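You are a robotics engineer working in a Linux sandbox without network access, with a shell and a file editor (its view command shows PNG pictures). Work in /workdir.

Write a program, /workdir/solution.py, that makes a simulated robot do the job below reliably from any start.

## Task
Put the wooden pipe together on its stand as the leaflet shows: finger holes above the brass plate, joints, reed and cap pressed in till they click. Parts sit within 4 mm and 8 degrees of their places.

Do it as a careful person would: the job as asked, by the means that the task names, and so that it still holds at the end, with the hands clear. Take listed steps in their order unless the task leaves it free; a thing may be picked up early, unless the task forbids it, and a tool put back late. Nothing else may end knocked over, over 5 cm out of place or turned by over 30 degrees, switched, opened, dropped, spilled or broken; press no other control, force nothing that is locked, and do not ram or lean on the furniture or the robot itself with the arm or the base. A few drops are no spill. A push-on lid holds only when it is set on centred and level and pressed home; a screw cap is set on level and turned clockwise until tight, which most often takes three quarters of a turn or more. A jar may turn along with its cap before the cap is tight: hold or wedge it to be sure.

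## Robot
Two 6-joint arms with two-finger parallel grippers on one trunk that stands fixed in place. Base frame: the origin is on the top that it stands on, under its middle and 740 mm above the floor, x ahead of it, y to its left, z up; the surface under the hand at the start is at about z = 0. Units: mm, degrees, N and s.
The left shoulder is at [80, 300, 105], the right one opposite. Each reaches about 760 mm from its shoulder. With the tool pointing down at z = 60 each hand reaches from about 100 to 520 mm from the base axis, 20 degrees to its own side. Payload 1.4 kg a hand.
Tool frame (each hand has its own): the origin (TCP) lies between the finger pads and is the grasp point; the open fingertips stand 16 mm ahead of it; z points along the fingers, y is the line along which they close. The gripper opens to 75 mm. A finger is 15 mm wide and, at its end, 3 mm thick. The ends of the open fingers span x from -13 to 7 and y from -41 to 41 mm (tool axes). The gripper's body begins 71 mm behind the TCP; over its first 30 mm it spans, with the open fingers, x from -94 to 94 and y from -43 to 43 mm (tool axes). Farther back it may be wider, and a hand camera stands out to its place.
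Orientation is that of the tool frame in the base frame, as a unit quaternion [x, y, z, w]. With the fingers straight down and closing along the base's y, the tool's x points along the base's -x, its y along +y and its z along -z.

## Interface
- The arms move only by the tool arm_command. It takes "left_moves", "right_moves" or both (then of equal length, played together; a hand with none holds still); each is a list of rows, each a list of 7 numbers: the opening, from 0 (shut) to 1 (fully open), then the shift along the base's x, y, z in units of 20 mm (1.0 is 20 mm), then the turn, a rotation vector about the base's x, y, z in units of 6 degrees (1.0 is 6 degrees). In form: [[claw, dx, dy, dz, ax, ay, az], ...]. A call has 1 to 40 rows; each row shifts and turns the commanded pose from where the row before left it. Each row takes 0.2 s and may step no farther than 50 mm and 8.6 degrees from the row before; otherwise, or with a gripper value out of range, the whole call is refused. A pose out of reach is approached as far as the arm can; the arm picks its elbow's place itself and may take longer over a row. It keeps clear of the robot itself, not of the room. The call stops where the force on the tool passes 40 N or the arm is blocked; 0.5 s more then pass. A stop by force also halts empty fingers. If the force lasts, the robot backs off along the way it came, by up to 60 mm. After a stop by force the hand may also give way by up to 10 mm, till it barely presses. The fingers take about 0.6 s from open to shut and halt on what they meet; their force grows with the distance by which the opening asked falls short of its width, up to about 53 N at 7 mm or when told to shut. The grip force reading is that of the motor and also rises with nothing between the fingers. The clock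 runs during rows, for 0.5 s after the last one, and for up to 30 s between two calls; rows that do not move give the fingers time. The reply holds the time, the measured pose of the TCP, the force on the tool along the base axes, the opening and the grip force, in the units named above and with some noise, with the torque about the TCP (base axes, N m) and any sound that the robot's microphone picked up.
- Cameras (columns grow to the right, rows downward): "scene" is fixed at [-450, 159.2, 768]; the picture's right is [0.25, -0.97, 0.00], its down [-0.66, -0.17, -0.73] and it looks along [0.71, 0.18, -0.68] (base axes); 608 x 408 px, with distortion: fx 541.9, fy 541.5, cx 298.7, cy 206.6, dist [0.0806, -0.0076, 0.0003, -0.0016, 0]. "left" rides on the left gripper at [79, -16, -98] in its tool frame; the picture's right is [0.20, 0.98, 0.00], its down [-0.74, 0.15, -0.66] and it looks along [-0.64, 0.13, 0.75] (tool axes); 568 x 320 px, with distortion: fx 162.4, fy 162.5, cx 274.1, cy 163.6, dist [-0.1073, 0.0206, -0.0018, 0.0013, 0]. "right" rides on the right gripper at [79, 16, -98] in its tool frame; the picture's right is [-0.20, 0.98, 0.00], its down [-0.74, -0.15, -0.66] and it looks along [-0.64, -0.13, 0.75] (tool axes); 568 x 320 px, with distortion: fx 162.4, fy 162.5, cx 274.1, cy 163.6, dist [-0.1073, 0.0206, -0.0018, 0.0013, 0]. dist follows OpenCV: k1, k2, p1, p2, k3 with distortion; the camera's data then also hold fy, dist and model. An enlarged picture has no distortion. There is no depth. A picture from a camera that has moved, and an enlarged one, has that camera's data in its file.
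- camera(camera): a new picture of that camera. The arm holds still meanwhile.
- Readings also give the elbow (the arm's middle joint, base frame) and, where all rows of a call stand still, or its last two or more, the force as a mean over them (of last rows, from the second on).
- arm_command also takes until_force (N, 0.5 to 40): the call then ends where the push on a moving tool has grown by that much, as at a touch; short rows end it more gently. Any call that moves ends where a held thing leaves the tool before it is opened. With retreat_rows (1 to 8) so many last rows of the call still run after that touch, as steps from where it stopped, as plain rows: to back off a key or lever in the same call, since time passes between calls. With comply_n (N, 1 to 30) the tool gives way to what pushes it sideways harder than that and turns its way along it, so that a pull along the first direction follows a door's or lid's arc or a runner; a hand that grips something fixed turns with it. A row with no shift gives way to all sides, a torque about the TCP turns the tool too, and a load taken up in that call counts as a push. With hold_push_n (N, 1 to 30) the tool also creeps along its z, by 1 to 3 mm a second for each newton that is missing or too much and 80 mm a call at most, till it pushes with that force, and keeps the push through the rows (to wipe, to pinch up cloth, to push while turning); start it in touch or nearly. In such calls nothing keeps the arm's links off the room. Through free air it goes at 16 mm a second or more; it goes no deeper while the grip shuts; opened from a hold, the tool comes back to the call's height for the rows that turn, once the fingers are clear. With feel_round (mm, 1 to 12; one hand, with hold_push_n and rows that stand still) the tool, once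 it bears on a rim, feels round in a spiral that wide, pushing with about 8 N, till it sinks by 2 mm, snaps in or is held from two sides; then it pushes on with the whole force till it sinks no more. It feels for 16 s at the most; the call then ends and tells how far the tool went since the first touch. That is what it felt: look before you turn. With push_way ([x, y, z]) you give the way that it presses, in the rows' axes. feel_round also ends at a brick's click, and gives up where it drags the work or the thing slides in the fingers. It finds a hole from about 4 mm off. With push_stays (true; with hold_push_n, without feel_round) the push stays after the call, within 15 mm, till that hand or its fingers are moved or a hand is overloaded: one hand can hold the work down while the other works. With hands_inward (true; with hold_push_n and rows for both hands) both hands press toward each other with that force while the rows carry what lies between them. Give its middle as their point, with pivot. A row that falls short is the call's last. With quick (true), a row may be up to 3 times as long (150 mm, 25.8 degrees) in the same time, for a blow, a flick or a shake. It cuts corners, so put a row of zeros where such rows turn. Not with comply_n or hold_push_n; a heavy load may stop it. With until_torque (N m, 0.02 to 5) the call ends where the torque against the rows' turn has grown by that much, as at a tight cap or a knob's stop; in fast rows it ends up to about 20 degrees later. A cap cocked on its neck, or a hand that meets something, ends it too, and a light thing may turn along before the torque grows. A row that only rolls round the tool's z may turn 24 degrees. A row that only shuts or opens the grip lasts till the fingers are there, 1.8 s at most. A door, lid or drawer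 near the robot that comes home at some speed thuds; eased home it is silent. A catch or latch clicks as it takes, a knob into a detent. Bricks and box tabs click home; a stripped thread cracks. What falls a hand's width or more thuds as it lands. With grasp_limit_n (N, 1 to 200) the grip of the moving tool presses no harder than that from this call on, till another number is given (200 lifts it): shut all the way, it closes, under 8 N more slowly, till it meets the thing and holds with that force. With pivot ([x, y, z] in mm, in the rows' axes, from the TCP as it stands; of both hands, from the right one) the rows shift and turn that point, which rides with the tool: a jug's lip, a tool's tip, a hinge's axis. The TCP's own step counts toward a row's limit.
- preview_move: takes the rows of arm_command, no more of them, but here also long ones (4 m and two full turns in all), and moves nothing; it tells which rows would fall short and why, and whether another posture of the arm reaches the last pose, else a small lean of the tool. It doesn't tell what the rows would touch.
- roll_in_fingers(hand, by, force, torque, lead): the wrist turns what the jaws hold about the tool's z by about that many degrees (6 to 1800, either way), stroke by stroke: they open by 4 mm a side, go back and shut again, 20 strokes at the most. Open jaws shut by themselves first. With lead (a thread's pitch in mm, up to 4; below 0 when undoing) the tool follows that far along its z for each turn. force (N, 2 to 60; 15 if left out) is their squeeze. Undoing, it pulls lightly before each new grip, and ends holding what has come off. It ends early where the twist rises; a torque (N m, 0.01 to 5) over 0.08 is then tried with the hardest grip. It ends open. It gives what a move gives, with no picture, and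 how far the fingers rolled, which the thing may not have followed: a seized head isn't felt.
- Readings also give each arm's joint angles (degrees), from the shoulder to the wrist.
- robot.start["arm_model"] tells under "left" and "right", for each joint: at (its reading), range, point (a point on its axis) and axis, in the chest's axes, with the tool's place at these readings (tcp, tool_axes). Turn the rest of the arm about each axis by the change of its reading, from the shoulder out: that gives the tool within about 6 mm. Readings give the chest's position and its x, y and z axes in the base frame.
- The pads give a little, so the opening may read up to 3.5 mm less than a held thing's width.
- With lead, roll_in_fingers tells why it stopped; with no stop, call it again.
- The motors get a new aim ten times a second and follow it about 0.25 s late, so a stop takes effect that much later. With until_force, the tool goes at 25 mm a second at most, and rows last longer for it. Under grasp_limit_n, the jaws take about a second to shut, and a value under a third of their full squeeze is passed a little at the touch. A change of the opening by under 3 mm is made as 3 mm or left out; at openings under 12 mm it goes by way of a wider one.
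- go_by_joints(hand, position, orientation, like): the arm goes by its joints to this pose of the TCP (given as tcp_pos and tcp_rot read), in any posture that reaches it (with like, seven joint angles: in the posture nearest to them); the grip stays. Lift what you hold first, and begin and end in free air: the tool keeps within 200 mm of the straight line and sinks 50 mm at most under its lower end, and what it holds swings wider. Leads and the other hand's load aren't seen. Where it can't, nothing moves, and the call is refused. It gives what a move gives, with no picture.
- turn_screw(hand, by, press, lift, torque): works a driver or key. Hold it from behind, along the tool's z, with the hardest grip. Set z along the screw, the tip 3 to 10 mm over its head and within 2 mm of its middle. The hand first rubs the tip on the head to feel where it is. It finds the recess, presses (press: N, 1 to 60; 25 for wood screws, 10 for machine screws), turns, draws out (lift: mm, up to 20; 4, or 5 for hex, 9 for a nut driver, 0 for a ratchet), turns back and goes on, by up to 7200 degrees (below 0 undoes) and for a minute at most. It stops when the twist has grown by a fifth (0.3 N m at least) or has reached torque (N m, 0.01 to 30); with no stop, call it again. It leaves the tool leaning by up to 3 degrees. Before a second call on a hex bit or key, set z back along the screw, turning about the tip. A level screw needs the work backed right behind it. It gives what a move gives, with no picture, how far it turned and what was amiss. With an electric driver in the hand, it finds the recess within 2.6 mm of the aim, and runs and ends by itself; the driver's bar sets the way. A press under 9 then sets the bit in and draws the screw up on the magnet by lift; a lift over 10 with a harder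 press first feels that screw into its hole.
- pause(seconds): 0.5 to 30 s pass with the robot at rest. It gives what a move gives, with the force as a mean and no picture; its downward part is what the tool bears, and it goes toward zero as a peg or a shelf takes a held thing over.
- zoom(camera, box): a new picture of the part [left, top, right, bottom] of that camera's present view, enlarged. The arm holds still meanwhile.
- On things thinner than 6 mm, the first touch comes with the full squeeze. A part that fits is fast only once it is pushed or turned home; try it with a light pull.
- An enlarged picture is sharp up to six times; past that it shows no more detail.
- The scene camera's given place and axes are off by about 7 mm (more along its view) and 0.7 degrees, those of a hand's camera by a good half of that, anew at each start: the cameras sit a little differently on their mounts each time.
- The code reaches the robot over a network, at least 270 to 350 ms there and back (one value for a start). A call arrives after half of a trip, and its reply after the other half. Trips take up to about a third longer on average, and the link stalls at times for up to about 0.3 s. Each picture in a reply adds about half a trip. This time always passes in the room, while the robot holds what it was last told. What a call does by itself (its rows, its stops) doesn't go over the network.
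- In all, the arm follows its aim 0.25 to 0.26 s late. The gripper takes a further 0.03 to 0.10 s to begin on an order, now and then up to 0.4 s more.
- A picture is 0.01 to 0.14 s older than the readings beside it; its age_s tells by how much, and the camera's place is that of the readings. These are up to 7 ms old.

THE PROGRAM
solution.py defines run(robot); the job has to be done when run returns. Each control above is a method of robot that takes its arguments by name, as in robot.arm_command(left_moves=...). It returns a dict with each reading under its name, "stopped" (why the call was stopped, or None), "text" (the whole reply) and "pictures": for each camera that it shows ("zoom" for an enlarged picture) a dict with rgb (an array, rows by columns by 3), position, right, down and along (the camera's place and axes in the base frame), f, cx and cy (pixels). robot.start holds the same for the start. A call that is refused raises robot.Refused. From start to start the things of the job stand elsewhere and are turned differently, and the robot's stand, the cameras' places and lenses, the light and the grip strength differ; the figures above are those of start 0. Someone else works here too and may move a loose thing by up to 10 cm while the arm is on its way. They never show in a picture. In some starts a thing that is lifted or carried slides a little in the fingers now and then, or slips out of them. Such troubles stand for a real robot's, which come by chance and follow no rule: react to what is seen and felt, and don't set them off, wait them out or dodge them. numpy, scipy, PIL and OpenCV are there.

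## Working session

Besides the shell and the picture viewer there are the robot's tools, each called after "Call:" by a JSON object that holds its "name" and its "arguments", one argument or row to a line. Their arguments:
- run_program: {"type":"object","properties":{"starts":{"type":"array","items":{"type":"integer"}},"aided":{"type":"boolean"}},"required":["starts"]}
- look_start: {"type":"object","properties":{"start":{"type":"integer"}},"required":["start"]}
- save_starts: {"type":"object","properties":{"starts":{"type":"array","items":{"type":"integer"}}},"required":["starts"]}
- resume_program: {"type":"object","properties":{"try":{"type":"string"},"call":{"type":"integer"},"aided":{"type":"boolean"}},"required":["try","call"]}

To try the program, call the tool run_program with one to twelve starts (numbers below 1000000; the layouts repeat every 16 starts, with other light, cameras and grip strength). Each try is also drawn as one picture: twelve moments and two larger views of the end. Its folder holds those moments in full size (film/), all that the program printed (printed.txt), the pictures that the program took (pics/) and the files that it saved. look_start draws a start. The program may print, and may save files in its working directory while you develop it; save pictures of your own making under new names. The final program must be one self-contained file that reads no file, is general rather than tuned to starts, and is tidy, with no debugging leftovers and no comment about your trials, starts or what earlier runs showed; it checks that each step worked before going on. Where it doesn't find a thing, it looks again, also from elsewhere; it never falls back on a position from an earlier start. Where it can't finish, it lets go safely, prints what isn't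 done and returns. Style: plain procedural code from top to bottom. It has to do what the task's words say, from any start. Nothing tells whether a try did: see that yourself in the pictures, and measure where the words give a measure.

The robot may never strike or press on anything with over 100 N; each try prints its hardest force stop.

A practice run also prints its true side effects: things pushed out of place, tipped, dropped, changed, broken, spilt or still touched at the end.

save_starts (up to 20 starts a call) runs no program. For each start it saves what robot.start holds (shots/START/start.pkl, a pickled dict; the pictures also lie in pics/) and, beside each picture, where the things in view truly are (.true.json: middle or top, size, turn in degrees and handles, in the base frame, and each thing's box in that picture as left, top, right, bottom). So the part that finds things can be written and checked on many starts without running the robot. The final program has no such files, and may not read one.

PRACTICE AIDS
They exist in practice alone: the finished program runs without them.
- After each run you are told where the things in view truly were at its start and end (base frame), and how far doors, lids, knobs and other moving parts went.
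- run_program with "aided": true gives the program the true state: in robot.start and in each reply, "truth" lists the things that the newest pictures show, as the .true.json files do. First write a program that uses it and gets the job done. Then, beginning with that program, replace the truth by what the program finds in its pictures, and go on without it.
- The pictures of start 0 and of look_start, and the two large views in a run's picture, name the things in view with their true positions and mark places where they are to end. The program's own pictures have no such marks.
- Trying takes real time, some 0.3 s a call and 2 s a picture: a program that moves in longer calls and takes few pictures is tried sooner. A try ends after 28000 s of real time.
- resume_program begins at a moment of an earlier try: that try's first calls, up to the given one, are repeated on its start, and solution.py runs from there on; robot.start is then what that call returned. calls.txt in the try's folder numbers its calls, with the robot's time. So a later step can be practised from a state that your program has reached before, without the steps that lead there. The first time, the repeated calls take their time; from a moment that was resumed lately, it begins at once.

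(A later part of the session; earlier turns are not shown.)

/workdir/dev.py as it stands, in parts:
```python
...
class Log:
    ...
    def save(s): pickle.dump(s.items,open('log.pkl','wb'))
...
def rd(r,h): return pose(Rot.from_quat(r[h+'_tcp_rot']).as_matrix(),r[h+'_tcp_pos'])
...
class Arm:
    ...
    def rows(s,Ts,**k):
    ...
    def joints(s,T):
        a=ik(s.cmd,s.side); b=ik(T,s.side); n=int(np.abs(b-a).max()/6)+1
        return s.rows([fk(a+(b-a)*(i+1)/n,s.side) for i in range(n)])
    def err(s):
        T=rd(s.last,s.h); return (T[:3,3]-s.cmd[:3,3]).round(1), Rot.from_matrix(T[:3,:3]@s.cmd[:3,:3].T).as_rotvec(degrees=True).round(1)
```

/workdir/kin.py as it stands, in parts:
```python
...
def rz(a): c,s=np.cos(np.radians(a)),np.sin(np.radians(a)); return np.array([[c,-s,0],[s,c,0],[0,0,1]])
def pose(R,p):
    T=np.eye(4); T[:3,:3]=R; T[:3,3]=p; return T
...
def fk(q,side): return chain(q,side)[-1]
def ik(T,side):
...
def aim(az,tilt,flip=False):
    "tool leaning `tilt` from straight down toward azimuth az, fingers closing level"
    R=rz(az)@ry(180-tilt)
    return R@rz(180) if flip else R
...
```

```bash
cd /workdir; cat > solution.py <<'EOF'
import sys; sys.path.insert(0,'/workdir')
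import numpy as np, time
from dev import *
np.set_printoptions(suppress=True,linewidth=220,precision=1,sign=' ',floatmode='fixed')
def run(robot):
    R=Log(robot); tr={t['name']:t for t in robot.start['truth']}
    h='left' if tr['pipe stand']['centre'][1]>0 else 'right'
    A=Arm(R,h); s=A.side; rng=np.random.default_rng(1)
    A.rows([pose(A.cmd[:3,:3],np.r_[A.cmd[:2,3],145])])
    base=np.array([330,420*s,220.])
    A.joints(pose(aim(25*s,45),base))
    def E(G): T=rd(A.last,h); return G[:3,3]-T[:3,3], Rot.from_matrix(G[:3,:3]@T[:3,:3].T).as_rotvec(degrees=True)
    def sh(G,d): return pose(G[:3,:3],G[:3,3]+d)
    for mode in ('plain','still','dither','gbj','above'):
        out=[]
        for k in range(4):
            G=pose(aim(25*s+rng.uniform(-20,20),45),base+rng.uniform(-25,25,3)); A.rows([sh(G,[0,0,20]),G]); e=[np.linalg.norm(E(G)[0][:2])]
            for j in range(3):
                d=E(G)[0]
                if mode=='plain': A.rows([sh(A.cmd,d)])
                if mode=='still': A.rows([A.cmd]*5)
                if mode=='dither':
                    C=A.cmd; q=ik(C,s); A.rows([fk(q+a*np.array([1,1,-1,1,1,1]),s) for a in (.6,-.45,.3,-.2,.1,0)])
                if mode=='gbj': A.last=R.go_by_joints(hand=h,position=G[:3,3].tolist(),orientation=Rot.from_matrix(G[:3,:3]).as_quat().tolist()); A.cmd=G
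                if mode=='above': C=sh(A.cmd,d); A.rows([sh(C,[0,0,4]),sh(C,[0,0,2]),C])
                e.append(np.linalg.norm(E(G)[0][:2]))
            out.append(np.array(e))
        print(mode,*out,'last',*E(G),'cmd-goal',A.cmd[:3,3]-G[:3,3])
    # slow descent
    G=pose(aim(25*s,45),base); A.rows([G])
    for k in range(6):
        A.rows([sh(A.cmd,[0,0,-4])],step=1); print('down',*A.err(),A.last[h+'_ft_force'])
    # press the stand's peg-free top
    st=np.array(tr['pipe stand']['centre'])+rz(tr['pipe stand']['yaw'])@[0,0,0]; az=np.degrees(np.arctan2(st[1]-300*s,st[0]-60))
    P=st-rz(az)@[50,0,0]; A.claw=0
    A.joints(pose(aim(az,45),[P[0],P[1],130])); A.rows([pose(aim(az,45),[P[0],P[1],65])])
    def show(tag):
        r=A.last; print(tag,r['t'],r[h+'_tcp_pos'],*A.err(),'F',r[h+'_ft_force'],r['stopped'],[l for l in r['text'].split('\n') if not l.startswith(('left_','right_','chest','t:'))])
    show('free')
    A.rows([sh(A.cmd,[0,0,-45])],step=3,until_force=6); show('touch'); A.cmd=rd(A.last,h)
    for f in (5,15,30):
        A.rows([A.cmd]*10,hold_push_n=f,push_way=[0,0,-1]); show('push %d'%f)
    A.rows([A.cmd]*3); show('still')
    for k in range(5):
        A.rows([sh(A.cmd,[0,0,-4])],step=1); show('plain')
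    A.rows([sh(A.cmd,[0,0,50])]); show('up')
    R.save()
EOF
```

```text
(no output)
```

Call:
{"name": "run_program", "arguments": {
  "starts": [12,10],
  "aided": true
}}

```text
start 12: the program ran to its end; ended at 155 s after 102 calls; force stops 4, the hardest at 55 N; side effects: none; picture: runs/006_start12/film.png
truly, at the start (base frame, mm): pipe stand middle [302.0, 512.0, 34.0], turned 35.0 degrees; pipe bell middle [543.0, 454.0, 32.0], turned -10.0 degrees; wide ferrule middle [211.0, 362.0, 6.0], turned -91.0 degrees; narrow ferrule middle [218.0, 439.0, 6.0], turned -131.0 degrees; thick pipe joint middle [331.0, 294.0, 15.0], turned 117.0 degrees; slim pipe joint middle [202.0, 89.0, 61.0], turned -140.0 degrees; cane reed middle [186.0, 33.0, 33.0], turned -105.0 degrees; reed cap middle [64.0, 138.0, 12.0], turned -115.0 degrees; joint rack middle [202.0, 89.0, 12.0], turned -105.0 degrees
truly, at the end (base frame, mm): pipe stand middle [302.0, 513.0, 34.0], turned 35.0 degrees; pipe bell middle [543.0, 454.0, 32.0], turned -10.0 degrees; wide ferrule middle [211.0, 362.0, 6.0], turned -91.0 degrees; narrow ferrule middle [218.0, 439.0, 6.0], turned -131.0 degrees; thick pipe joint middle [331.0, 294.0, 15.0], turned 117.0 degrees; slim pipe joint middle [202.0, 89.0, 61.0], turned -140.0 degrees; cane reed middle [186.0, 33.0, 33.0], turned -105.0 degrees; reed cap middle [64.0, 138.0, 12.0], turned -115.0 degrees; joint rack middle [202.0, 89.0, 12.0], turned -105.0 degrees; leaflet middle [592.0, 162.0, 133.0], turned -149.0 degrees
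hardest at 47 N']
STOP stopped in row 2 (left hand): the force on the tool passed its limit at 41 N (the readings are from after the stop); the commanded pose is now the measured one
plain 148.9 [323.4, 503.3, 46.5] [ 58.0  22.9   8.1] [  8.1 -18.2  -4.2] F [-9.3, -1.1, 20.2] stopped in row 2 (left hand): the force on the tool passed its limit at 41 N (the readings are from after the stop); the commanded pose is now the measured one ["left joints allow a turn about the tool's z of: [120.0, -120.0]", 'stops so far: 2, the hardest at 47 N', 'stopped in row 2 (left hand): the force on the tool passed its limit at 41 N (the readings are from after the stop); the commanded pose is now the measured one']
STOP stopped in row 4 (left hand): the force on the tool passed its limit at 46 N (the readings are from after the stop); the commanded pose is now the measured one
plain 150.7 [324.7, 502.6, 46.0] [ 59.3  22.2  11.6] [  7.7 -18.3  -4.8] F [-8.0, -1.4, 19.9] stopped in row 4 (left hand): the force on the tool passed its limit at 46 N (the readings are from after the stop); the commanded pose is now the measured one ["left joints allow a turn about the tool's z of: [120.0, -120.0]", 'stops so far: 3, the hardest at 47 N', 'stopped in row 4 (left hand): the force on the tool passed its limit at 46 N (the readings are from after the stop); the commanded pose is now the measured one']
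plain 152.3 [324.5, 501.8, 42.3] [ 59.1  21.4  11.9] [  7.1 -18.2  -5.0] F [-14.0, -1.3, 36.0] None ["left joints allow a turn about the tool's z of: [120.0, -120.0]", 'stops so far: 3, the hardest at 47 N']
STOP stopped in row 3 (left hand): the force on the tool passed its limit at 55 N (the readings are from after the stop); the commanded pose is now the measured one
plain 153.6 [326.0, 501.6, 45.5] [ 60.6  21.2  19.1] [  7.2 -18.5  -5.5] F [-8.7, -1.7, 21.1] stopped in row 3 (left hand): the force on the tool passed its limit at 55 N (the readings are from after the stop); the commanded pose is now the measured one ["left joints allow a turn about the tool's z of: [120.0, -120.0]", 'stops so far: 4, the hardest at 55 N', 'stopped in row 3 (left hand): the force on the tool passed its limit at 55 N (the readings are from after the stop); the commanded pose is now the measured one']
up 154.8 [326.6, 501.2, 90.6] [ 61.2  20.8  14.2] [  7.0 -18.1  -5.1] F [-0.2, -0.2, -2.2] None ["left joints allow a turn about the tool's z of: [120.0, -120.0]", 'stops so far: 4, the hardest at 55 N']

start 10: the program ran to its end; ended at 163 s after 102 calls; force stops 4, the hardest at 50 N; side effects: none; picture: runs/006_start10/film.png
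truly, at the start (base frame, mm): pipe stand middle [416.0, -286.0, 34.0], turned 42.0 degrees; pipe bell middle [217.0, -183.0, 32.0], turned -12.0 degrees; wide ferrule middle [86.0, -117.0, 6.0], turned 56.0 degrees; narrow ferrule middle [208.0, -341.0, 6.0], turned -37.0 degrees; thick pipe joint middle [465.0, -659.0, 15.0], turned -20.0 degrees; slim pipe joint middle [497.0, -456.0, 61.0], turned -72.0 degrees; cane reed middle [543.0, -491.0, 33.0], turned -37.0 degrees; reed cap middle [362.0, -466.0, 12.0], turned -137.0 degrees; joint rack middle [497.0, -456.0, 12.0], turned -37.0 degrees; leaflet middle [534.0, -92.0, 133.0], turned -47.0 degrees
truly, at the end (base frame, mm): pipe stand middle [417.0, -287.0, 34.0], turned 42.0 degrees; pipe bell middle [217.0, -183.0, 32.0], turned -12.0 degrees; narrow ferrule middle [208.0, -341.0, 6.0], turned -37.0 degrees; thick pipe joint middle [465.0, -659.0, 15.0], turned -20.0 degrees; slim pipe joint middle [497.0, -456.0, 61.0], turned -72.0 degrees; cane reed middle [543.0, -491.0, 33.0], turned -37.0 degrees; reed cap middle [362.0, -466.0, 12.0], turned -137.0 degrees; leaflet middle [534.0, -92.0, 133.0], turned -47.0 degrees; joint rack middle [497.0, -456.0, 12.0], turned -37.0 degrees

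STOP stopped in row 3 (right hand): the force on the tool passed its limit at 47 N (the readings are from after the stop); the commanded pose is now the measured one
plain 156.5 [408.5, -271.6, 20.7] [ 36.7  16.1   3.3] [  4.2 -10.8   3.1] F [-6.7, -1.8, 15.3] stopped in row 3 (right hand): the force on the tool passed its limit at 47 N (the readings are from after the stop); the commanded pose is now the measured one ["right joints allow a turn about the tool's z of: [120.0, -120.0]", 'stops so far: 2, the hardest at 47 N', 'stopped in row 3 (right hand): the force on the tool passed its limit at 47 N (the readings are from after the stop); the commanded pose is now the measured one']
plain 158.2 [408.2, -271.4, 17.2] [ 36.4  16.3   3.8] [  4.5 -10.2   3.1] F [-8.5, -6.6, 33.7] None ["right joints allow a turn about the tool's z of: [120.0, -120.0]", 'stops so far: 2, the hardest at 47 N']
STOP stopped in row 3 (right hand): the force on the tool passed its limit at 50 N (the readings are from after the stop); the commanded pose is now the measured one
plain 159.5 [409.6, -270.2, 20.7] [ 37.8  17.5  11.3] [  4.9 -10.9   3.6] F [-6.7, -2.4, 15.0] stopped in row 3 (right hand): the force on the tool passed its limit at 50 N (the readings are from after the stop); the commanded pose is now the measured one ["right joints allow a turn about the tool's z of: [120.0, -120.0]", 'stops so far: 3, the hardest at 50 N', 'stopped in row 3 (right hand): the force on the tool passed its limit at 50 N (the readings are from after the stop); the commanded pose is now the measured one']
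STOP stopped in row 4 (right hand): the force on the tool passed its limit at 43 N (the readings are from after the stop); the commanded pose is now the measured one
plain 161.5 [410.4, -267.4, 20.8] [ 38.6  20.3  15.4] [  5.6 -10.9   4.4] F [-6.4, -2.8, 15.4] stopped in row 4 (right hand): the force on the tool passed its limit at 43 N (the readings are from after the stop); the commanded pose is now the measured one ["right joints allow a turn about the tool's z of: [120.0, -120.0]", 'stops so far: 4, the hardest at 50 N', 'stopped in row 4 (right hand): the force on the tool passed its limit at 43 N (the readings are from after the stop); the commanded pose is now the measured one']
up 162.8 [408.6, -268.8, 66.6] [ 36.8  18.9  11.2] [  5.4 -10.2   4.2] F [0.1, -0.2, -1.5] None ["right joints allow a turn about the tool's z of: [120.0, -120.0]", 'stops so far: 4, the hardest at 50 N']
```

```bash
cd /workdir; cut -c1-260 runs/006_start12/printed.txt | head -120
```

```text
plain [ 3.1  0.7  0.6  0.7] [ 1.4  0.5  0.7  0.3] [ 1.1  0.1  0.2  0.6] [ 0.5  1.9  0.6  0.9] last [ 0.8 -0.3 -0.0] [ 0.1  0.0 -0.1] cmd-goal [-1.5 -0.9  1.8]
still [ 2.4  2.4  2.3  2.3] [ 1.0  0.9  0.9  0.9] [ 0.9  0.9  0.9  0.9] [ 1.1  1.1  1.2  1.2] last [-0.1  1.2  0.2] [ 0.3  0.1 -0.0] cmd-goal [ 0.0  0.0  0.0]
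dither [ 1.7  0.7  0.9  1.9] [ 0.2  1.1  1.3  0.9] [ 0.6  0.5  0.9  0.8] [ 0.9  0.5  0.6  0.5] last [-0.0 -0.5 -0.2] [ 0.0 -0.0  0.0] cmd-goal [ 0.0 -0.0  0.0]
gbj [ 0.2  0.2  0.2  0.2] [ 0.3  0.8  0.8  0.8] [ 1.1  0.8  0.8  0.8] [ 1.5  0.0  0.3  0.3] last [ 0.3 -0.2  0.5] [-0.1 -0.1  0.1] cmd-goal [ 0.0  0.0  0.0]
above [ 0.0  0.0  0.5  1.2] [ 1.8  1.8  1.2  0.8] [ 0.1  1.0  0.7  0.2] [ 0.5  1.8  1.3  0.8] last [ 0.2 -0.8  1.0] [ 0.1 -0.1 -0.1] cmd-goal [-0.0  0.4  0.1]
down [-0.2 -1.2 -0.4] [-0.2  0.3  0.1] [1.4, 1.0, 2.4]
down [-0.2 -0.9 -0.5] [-0.2  0.3  0.1] [0.3, -0.3, 1.4]
down [-0.4  0.3 -0.1] [-0.2  0.3  0.1] [0.5, -0.4, 0.9]
down [-0.3 -0.2 -0.1] [-0.2  0.4  0.1] [1.6, 0.8, 0.8]
down [ 0.3  0.1  0.6] [-0.2  0.3  0.1] [0.4, 0.1, 0.8]
down [-0.2 -0.4  0.8] [-0.3  0.3 -0.1] [-0.3, 0.6, 1.1]
free 134.2 [265.9, 479.0, 65.8] [ 1.5 -0.1  0.8] [ 0.2  0.1  0.1] F [1.2, 1.3, 0.3] None ["left joints allow a turn about the tool's z of: [120.0, -120.0]"]
STOP stopped in row 9 (left hand): the force on the tool changed by as much as was asked; the commanded pose now lies on the row's line, as far along as the tool got
touch 136.8 [265.4, 480.4, 46.4] [  1.0   1.3  26.4] [ 0.3 -0.1  0.1] F [-0.9, -0.6, 0.3] stopped in row 9 (left hand): the force on the tool changed by as much as was asked; the commanded pose now lies on the row's line, as far along as the tool got ["left jo
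push 5 139.6 [269.8, 484.8, 45.4] [ 4.4  4.4 -1.0] [ 1.2 -1.4  0.1] F [1.2, -0.9, 4.3] None ["left joints allow a turn about the tool's z of: [120.0, -120.0]"]
push 15 142.4 [289.3, 497.0, 39.7] [23.9 16.6 -6.7] [ 4.9 -7.1 -0.5] F [-0.1, -1.6, 10.2] None ["left joints allow a turn about the tool's z of: [120.0, -120.0]"]
STOP stopped in row 8 (left hand): the force on the tool passed its limit at 47 N (the readings are from after the stop); the commanded pose is now the measured one
push 30 144.8 [322.6, 504.7, 46.3] [57.2 24.3 -0.1] [  9.0 -17.4  -4.1] F [-1.7, -1.7, 12.1] stopped in row 8 (left hand): the force on the tool passed its limit at 47 N (the readings are from after the stop); the commanded pose is now the measured one ["left 
still 146.2 [322.0, 505.5, 46.0] [56.6 25.1 -0.4] [  8.9 -17.2  -3.7] F [-0.1, -0.4, 11.0] None ["left joints allow a turn about the tool's z of: [120.0, -120.0]", 'stops so far: 1, the hardest at 47 N']
plain 147.8 [321.1, 504.1, 42.6] [ 55.7  23.7   0.2] [  8.2 -17.3  -3.7] F [-5.1, -1.8, 28.7] None ["left joints allow a turn about the tool's z of: [120.0, -120.0]", 'stops so far: 1, the hardest at 47 N']
STOP stopped in row 2 (left hand): the force on the tool passed its limit at 41 N (the readings are from after the stop); the commanded pose is now the measured one
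plain 148.9 [323.4, 503.3, 46.5] [ 58.0  22.9   8.1] [  8.1 -18.2  -4.2] F [-9.3, -1.1, 20.2] stopped in row 2 (left hand): the force on the tool passed its limit at 41 N (the readings are from after the stop); the commanded pose is now the measured one ["left
STOP stopped in row 4 (left hand): the force on the tool passed its limit at 46 N (the readings are from after the stop); the commanded pose is now the measured one
plain 150.7 [324.7, 502.6, 46.0] [ 59.3  22.2  11.6] [  7.7 -18.3  -4.8] F [-8.0, -1.4, 19.9] stopped in row 4 (left hand): the force on the tool passed its limit at 46 N (the readings are from after the stop); the commanded pose is now the measured one ["left
plain 152.3 [324.5, 501.8, 42.3] [ 59.1  21.4  11.9] [  7.1 -18.2  -5.0] F [-14.0, -1.3, 36.0] None ["left joints allow a turn about the tool's z of: [120.0, -120.0]", 'stops so far: 3, the hardest at 47 N']
STOP stopped in row 3 (left hand): the force on the tool passed its limit at 55 N (the readings are from after the stop); the commanded pose is now the measured one
plain 153.6 [326.0, 501.6, 45.5] [ 60.6  21.2  19.1] [  7.2 -18.5  -5.5] F [-8.7, -1.7, 21.1] stopped in row 3 (left hand): the force on the tool passed its limit at 55 N (the readings are from after the stop); the commanded pose is now the measured one ["left
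up 154.8 [326.6, 501.2, 90.6] [ 61.2  20.8  14.2] [  7.0 -18.1  -5.1] F [-0.2, -0.2, -2.2] None ["left joints allow a turn about the tool's z of: [120.0, -120.0]", 'stops so far: 4, the hardest at 55 N']
```

```bash
cd /workdir; cat solution.py; cat dev.py; cat kin.py
```

```text
import sys; sys.path.insert(0,'/workdir')
import numpy as np, time
from dev import *
np.set_printoptions(suppress=True,linewidth=220,precision=1,sign=' ',floatmode='fixed')
def run(robot):
    R=Log(robot); tr={t['name']:t for t in robot.start['truth']}
    h='left' if tr['pipe stand']['centre'][1]>0 else 'right'
    A=Arm(R,h); s=A.side; rng=np.random.default_rng(1)
    A.rows([pose(A.cmd[:3,:3],np.r_[A.cmd[:2,3],145])])
    base=np.array([330,420*s,220.])
    A.joints(pose(aim(25*s,45),base))
    def E(G): T=rd(A.last,h); return G[:3,3]-T[:3,3], Rot.from_matrix(G[:3,:3]@T[:3,:3].T).as_rotvec(degrees=True)
    def sh(G,d): return pose(G[:3,:3],G[:3,3]+d)
    for mode in ('plain','still','dither','gbj','above'):
        out=[]
        for k in range(4):
            G=pose(aim(25*s+rng.uniform(-20,20),45),base+rng.uniform(-25,25,3)); A.rows([sh(G,[0,0,20]),G]); e=[np.linalg.norm(E(G)[0][:2])]
            for j in range(3):
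                d=E(G)[0]
                if mode=='plain': A.rows([sh(A.cmd,d)])
                if mode=='still': A.rows([A.cmd]*5)
                if mode=='dither':
                    C=A.cmd; q=ik(C,s); A.rows([fk(q+a*np.array([1,1,-1,1,1,1]),s) for a in (.6,-.45,.3,-.2,.1,0)])
                if mode=='gbj': A.last=R.go_by_joints(hand=h,position=G[:3,3].tolist(),orientation=Rot.from_matrix(G[:3,:3]).as_quat().tolist()); A.cmd=G
                if mode=='above': C=sh(A.cmd,d); A.rows([sh(C,[0,0,4]),sh(C,[0,0,2]),C])
                e.append(np.linalg.norm(E(G)[0][:2]))
            out.append(np.array(e))
        print(mode,*out,'last',*E(G),'cmd-goal',A.cmd[:3,3]-G[:3,3])
    # slow descent
    G=pose(aim(25*s,45),base); A.rows([G])
    for k in range(6):
        A.rows([sh(A.cmd,[0,0,-4])],step=1); print('down',*A.err(),A.last[h+'_ft_force'])
    # press the stand's peg-free top
    st=np.array(tr['pipe stand']['centre'])+rz(tr['pipe stand']['yaw'])@[0,0,0]; az=np.degrees(np.arctan2(st[1]-300*s,st[0]-60))
    P=st-rz(az)@[50,0,0]; A.claw=0
    A.joints(pose(aim(az,45),[P[0],P[1],130])); A.rows([pose(aim(az,45),[P[0],P[1],65])])
    def show(tag):
        r=A.last; print(tag,r['t'],r[h+'_tcp_pos'],*A.err(),'F',r[h+'_ft_force'],r['stopped'],[l for l in r['text'].split('\n') if not l.startswith(('left_','right_','chest','t:'))])
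    show('free')
    A.rows([sh(A.cmd,[0,0,-45])],step=3,until_force=6); show('touch'); A.cmd=rd(A.last,h)
    for f in (5,15,30):
        A.rows([A.cmd]*10,hold_push_n=f,push_way=[0,0,-1]); show('push %d'%f)
    A.rows([A.cmd]*3); show('still')
    for k in range(5):
        A.rows([sh(A.cmd,[0,0,-4])],step=1); show('plain')
    A.rows([sh(A.cmd,[0,0,50])]); show('up')
    R.save()
"development helpers: logging wrapper round the robot and simple moves"
import numpy as np, pickle, time, cv2
from kin import *
class Log:
    def __init__(s,robot):
        s.r=robot; s.start=robot.start; s.Refused=robot.Refused; s.items=[('start',{},s.strip(robot.start),'')]; s.tag=''; s.n=0
    def strip(s,r):
        o={k:v for k,v in r.items() if k not in('pictures','text')}
        o['pictures']={k:{**{a:b for a,b in p.items() if a!='rgb'},'jpg':cv2.imencode('.jpg',p['rgb'][...,::-1],[1,97,cv2.IMWRITE_JPEG_SAMPLING_FACTOR,cv2.IMWRITE_JPEG_SAMPLING_FACTOR_444])[1]} for k,p in r.get('pictures',{}).items()}
        o['text']=r.get('text')
        return o
    def __getattr__(s,name):
        def f(**k):
            r=getattr(s.r,name)(**k); s.items.append((name,k,s.strip(r),s.tag)); return r
        return f
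    def save(s): pickle.dump(s.items,open('log.pkl','wb'))
def load(path):
    it=pickle.load(open(path+'/log.pkl','rb'))
    for n,k,r,t in it:
        for p in r['pictures'].values(): p['rgb']=cv2.imdecode(p['jpg'],1)[...,::-1].copy()
    return it
def rd(r,h): return pose(Rot.from_quat(r[h+'_tcp_rot']).as_matrix(),r[h+'_tcp_pos'])
def project(p,X):
    d=np.atleast_2d(X)-p['position']; z=d@p['along']; x=d@p['right']/z; y=d@p['down']/z
    if 'dist' in p:
        k1,k2,p1,p2,k3=p['dist']; r2=x*x+y*y; g=1+r2*(k1+r2*(k2+r2*k3))
        x,y=x*g+2*p1*x*y+p2*(r2+2*x*x),y*g+p1*(r2+2*y*y)+2*p2*x*y
    return np.c_[p['f']*x+p['cx'],p.get('fy',p['f'])*y+p['cy']]
class Arm:
    def __init__(s,robot,h):
        s.R=robot; s.h=h; s.side=1 if h=='left' else -1; s.last=robot.start; s.cmd=rd(s.last,h); s.claw=1
    def rows(s,Ts,**k):
        rows=[]
        for T in Ts:
            dp=T[:3,3]-s.cmd[:3,3]; dr=Rot.from_matrix(T[:3,:3]@s.cmd[:3,:3].T).as_rotvec(degrees=True)
            n=int(max(1,np.ceil(max(np.linalg.norm(dp)/k.get('step',45),np.linalg.norm(dr)/8))))
            rows+=[[s.claw,*map(float,dp/n/20),*map(float,dr/n/6)]]*n; s.cmd=T.copy()
        k.pop('step',0)
        for i in range(0,len(rows),40):
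            s.last=s.R.arm_command(**{s.h+'_moves':rows[i:i+40]},**k)
            if s.last['stopped']: print('STOP',s.last['stopped']); break
        return s.last
    def joints(s,T):
        a=ik(s.cmd,s.side); b=ik(T,s.side); n=int(np.abs(b-a).max()/6)+1
        return s.rows([fk(a+(b-a)*(i+1)/n,s.side) for i in range(n)])
    def err(s):
        T=rd(s.last,s.h); return (T[:3,3]-s.cmd[:3,3]).round(1), Rot.from_matrix(T[:3,:3]@s.cmd[:3,:3].T).as_rotvec(degrees=True).round(1)
import numpy as np
from scipy.spatial.transform import Rotation as Rot
# joints (deg): yaw, shoulder, elbow, wrist pitch, wrist swing (0 = straight), roll
LOW=np.array([-145,-86,6,-85,-85,-115.]); HIGH=np.array([145,116,173,85,85,115.])
UPPER=264.0; FORE=np.hypot(245,60); BEND=np.degrees(np.arctan2(60,245)); LINK=73.7; HAND=166.6; CRANK=44.5
def rx(a): c,s=np.cos(np.radians(a)),np.sin(np.radians(a)); return np.array([[1,0,0],[0,c,-s],[0,s,c]])
def ry(a): c,s=np.cos(np.radians(a)),np.sin(np.radians(a)); return np.array([[c,0,s],[0,1,0],[-s,0,c]])
def rz(a): c,s=np.cos(np.radians(a)),np.sin(np.radians(a)); return np.array([[c,-s,0],[s,c,0],[0,0,1]])
def pose(R,p):
    T=np.eye(4); T[:3,:3]=R; T[:3,3]=p; return T
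def chain(q,side):
    R=rz(q[0]); sh=np.array([60,300*side,105.])+R@[20,0,0]
    R=R@ry(q[1]); el=sh+R@[0,0,UPPER]
    R=R@ry(q[2]); wr=el+R@[-60,0,245]
    R=R@ry(q[3]); sw=wr+R@[-0.7,0,LINK]
    R=R@rx(q[4])@rz(q[5])
    return sh,el,wr,sw,pose(R,sw+R@[CRANK,0,HAND])
def fk(q,side): return chain(q,side)[-1]
def ik(T,side):
    R=T[:3,:3]; sw=T[:3,3]-R@[CRANK,0,HAND]-[60,300*side,105]
    yaw=np.degrees(np.arctan2(sw[1],sw[0])); L=rz(-yaw)@R; z=L[:,2]
    pitch=np.degrees(np.arctan2(z[0],z[2]))%360; swing=-np.degrees(np.arcsin(np.clip(z[1],-1,1)))
    M=(ry(pitch)@rx(swing)).T@L; roll=np.degrees(np.arctan2(M[1,0],M[0,0]))
    w=np.array([np.hypot(sw[0],sw[1])-20,0,sw[2]])-ry(pitch)@[-0.7,0,LINK]
    c=(w@w-UPPER**2-FORE**2)/(2*UPPER*FORE)
    if abs(c)>1: return None
    e=np.arccos(c); s=np.degrees(np.arctan2(w[0],w[2])-np.arctan2(FORE*np.sin(e),UPPER+FORE*c)); e=np.degrees(e)+BEND
    return np.array([yaw,s,e,pitch-s-e,swing,roll])
def ok(q,m=0): return q is not None and np.all(q>LOW+m) and np.all(q<HIGH-m)
def from_read(a,side): return np.array([-side*a[0],a[1],a[3],a[4],-side*(a[5]-90),-side*a[6]])
def aim(az,tilt,flip=False):
    "tool leaning `tilt` from straight down toward azimuth az, fingers closing level"
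    R=rz(az)@ry(180-tilt)
    return R@rz(180) if flip else R
if __name__=='__main__':
    import pickle
    for s in (0,1,3,14):
        d=pickle.load(open(f'shots/{s}/start.pkl','rb'))
        for h,side in (('left',1),('right',-1)):
            q=from_read(d[h+'_joint angles'],side); T=fk(q,side)
            print(q,T[:3,3].round(1),d[h+'_tcp_pos'],Rot.from_matrix(T[:3,:3]).as_quat().round(3),d[h+'_tcp_rot'],ik(T,side).round(1))
    for tilt in (0,15,30,45,60,75,90):
        print('tilt',tilt)
        for z in (10,60,100,140,180,220,260,300,340):
            rs=[r for r in range(100,760,10) if ok(ik(pose(aim(0,tilt),[60+r,300,z]),1))]
            print('   z',z,(rs[0],rs[-1]) if rs else None, end='')
        print()
```

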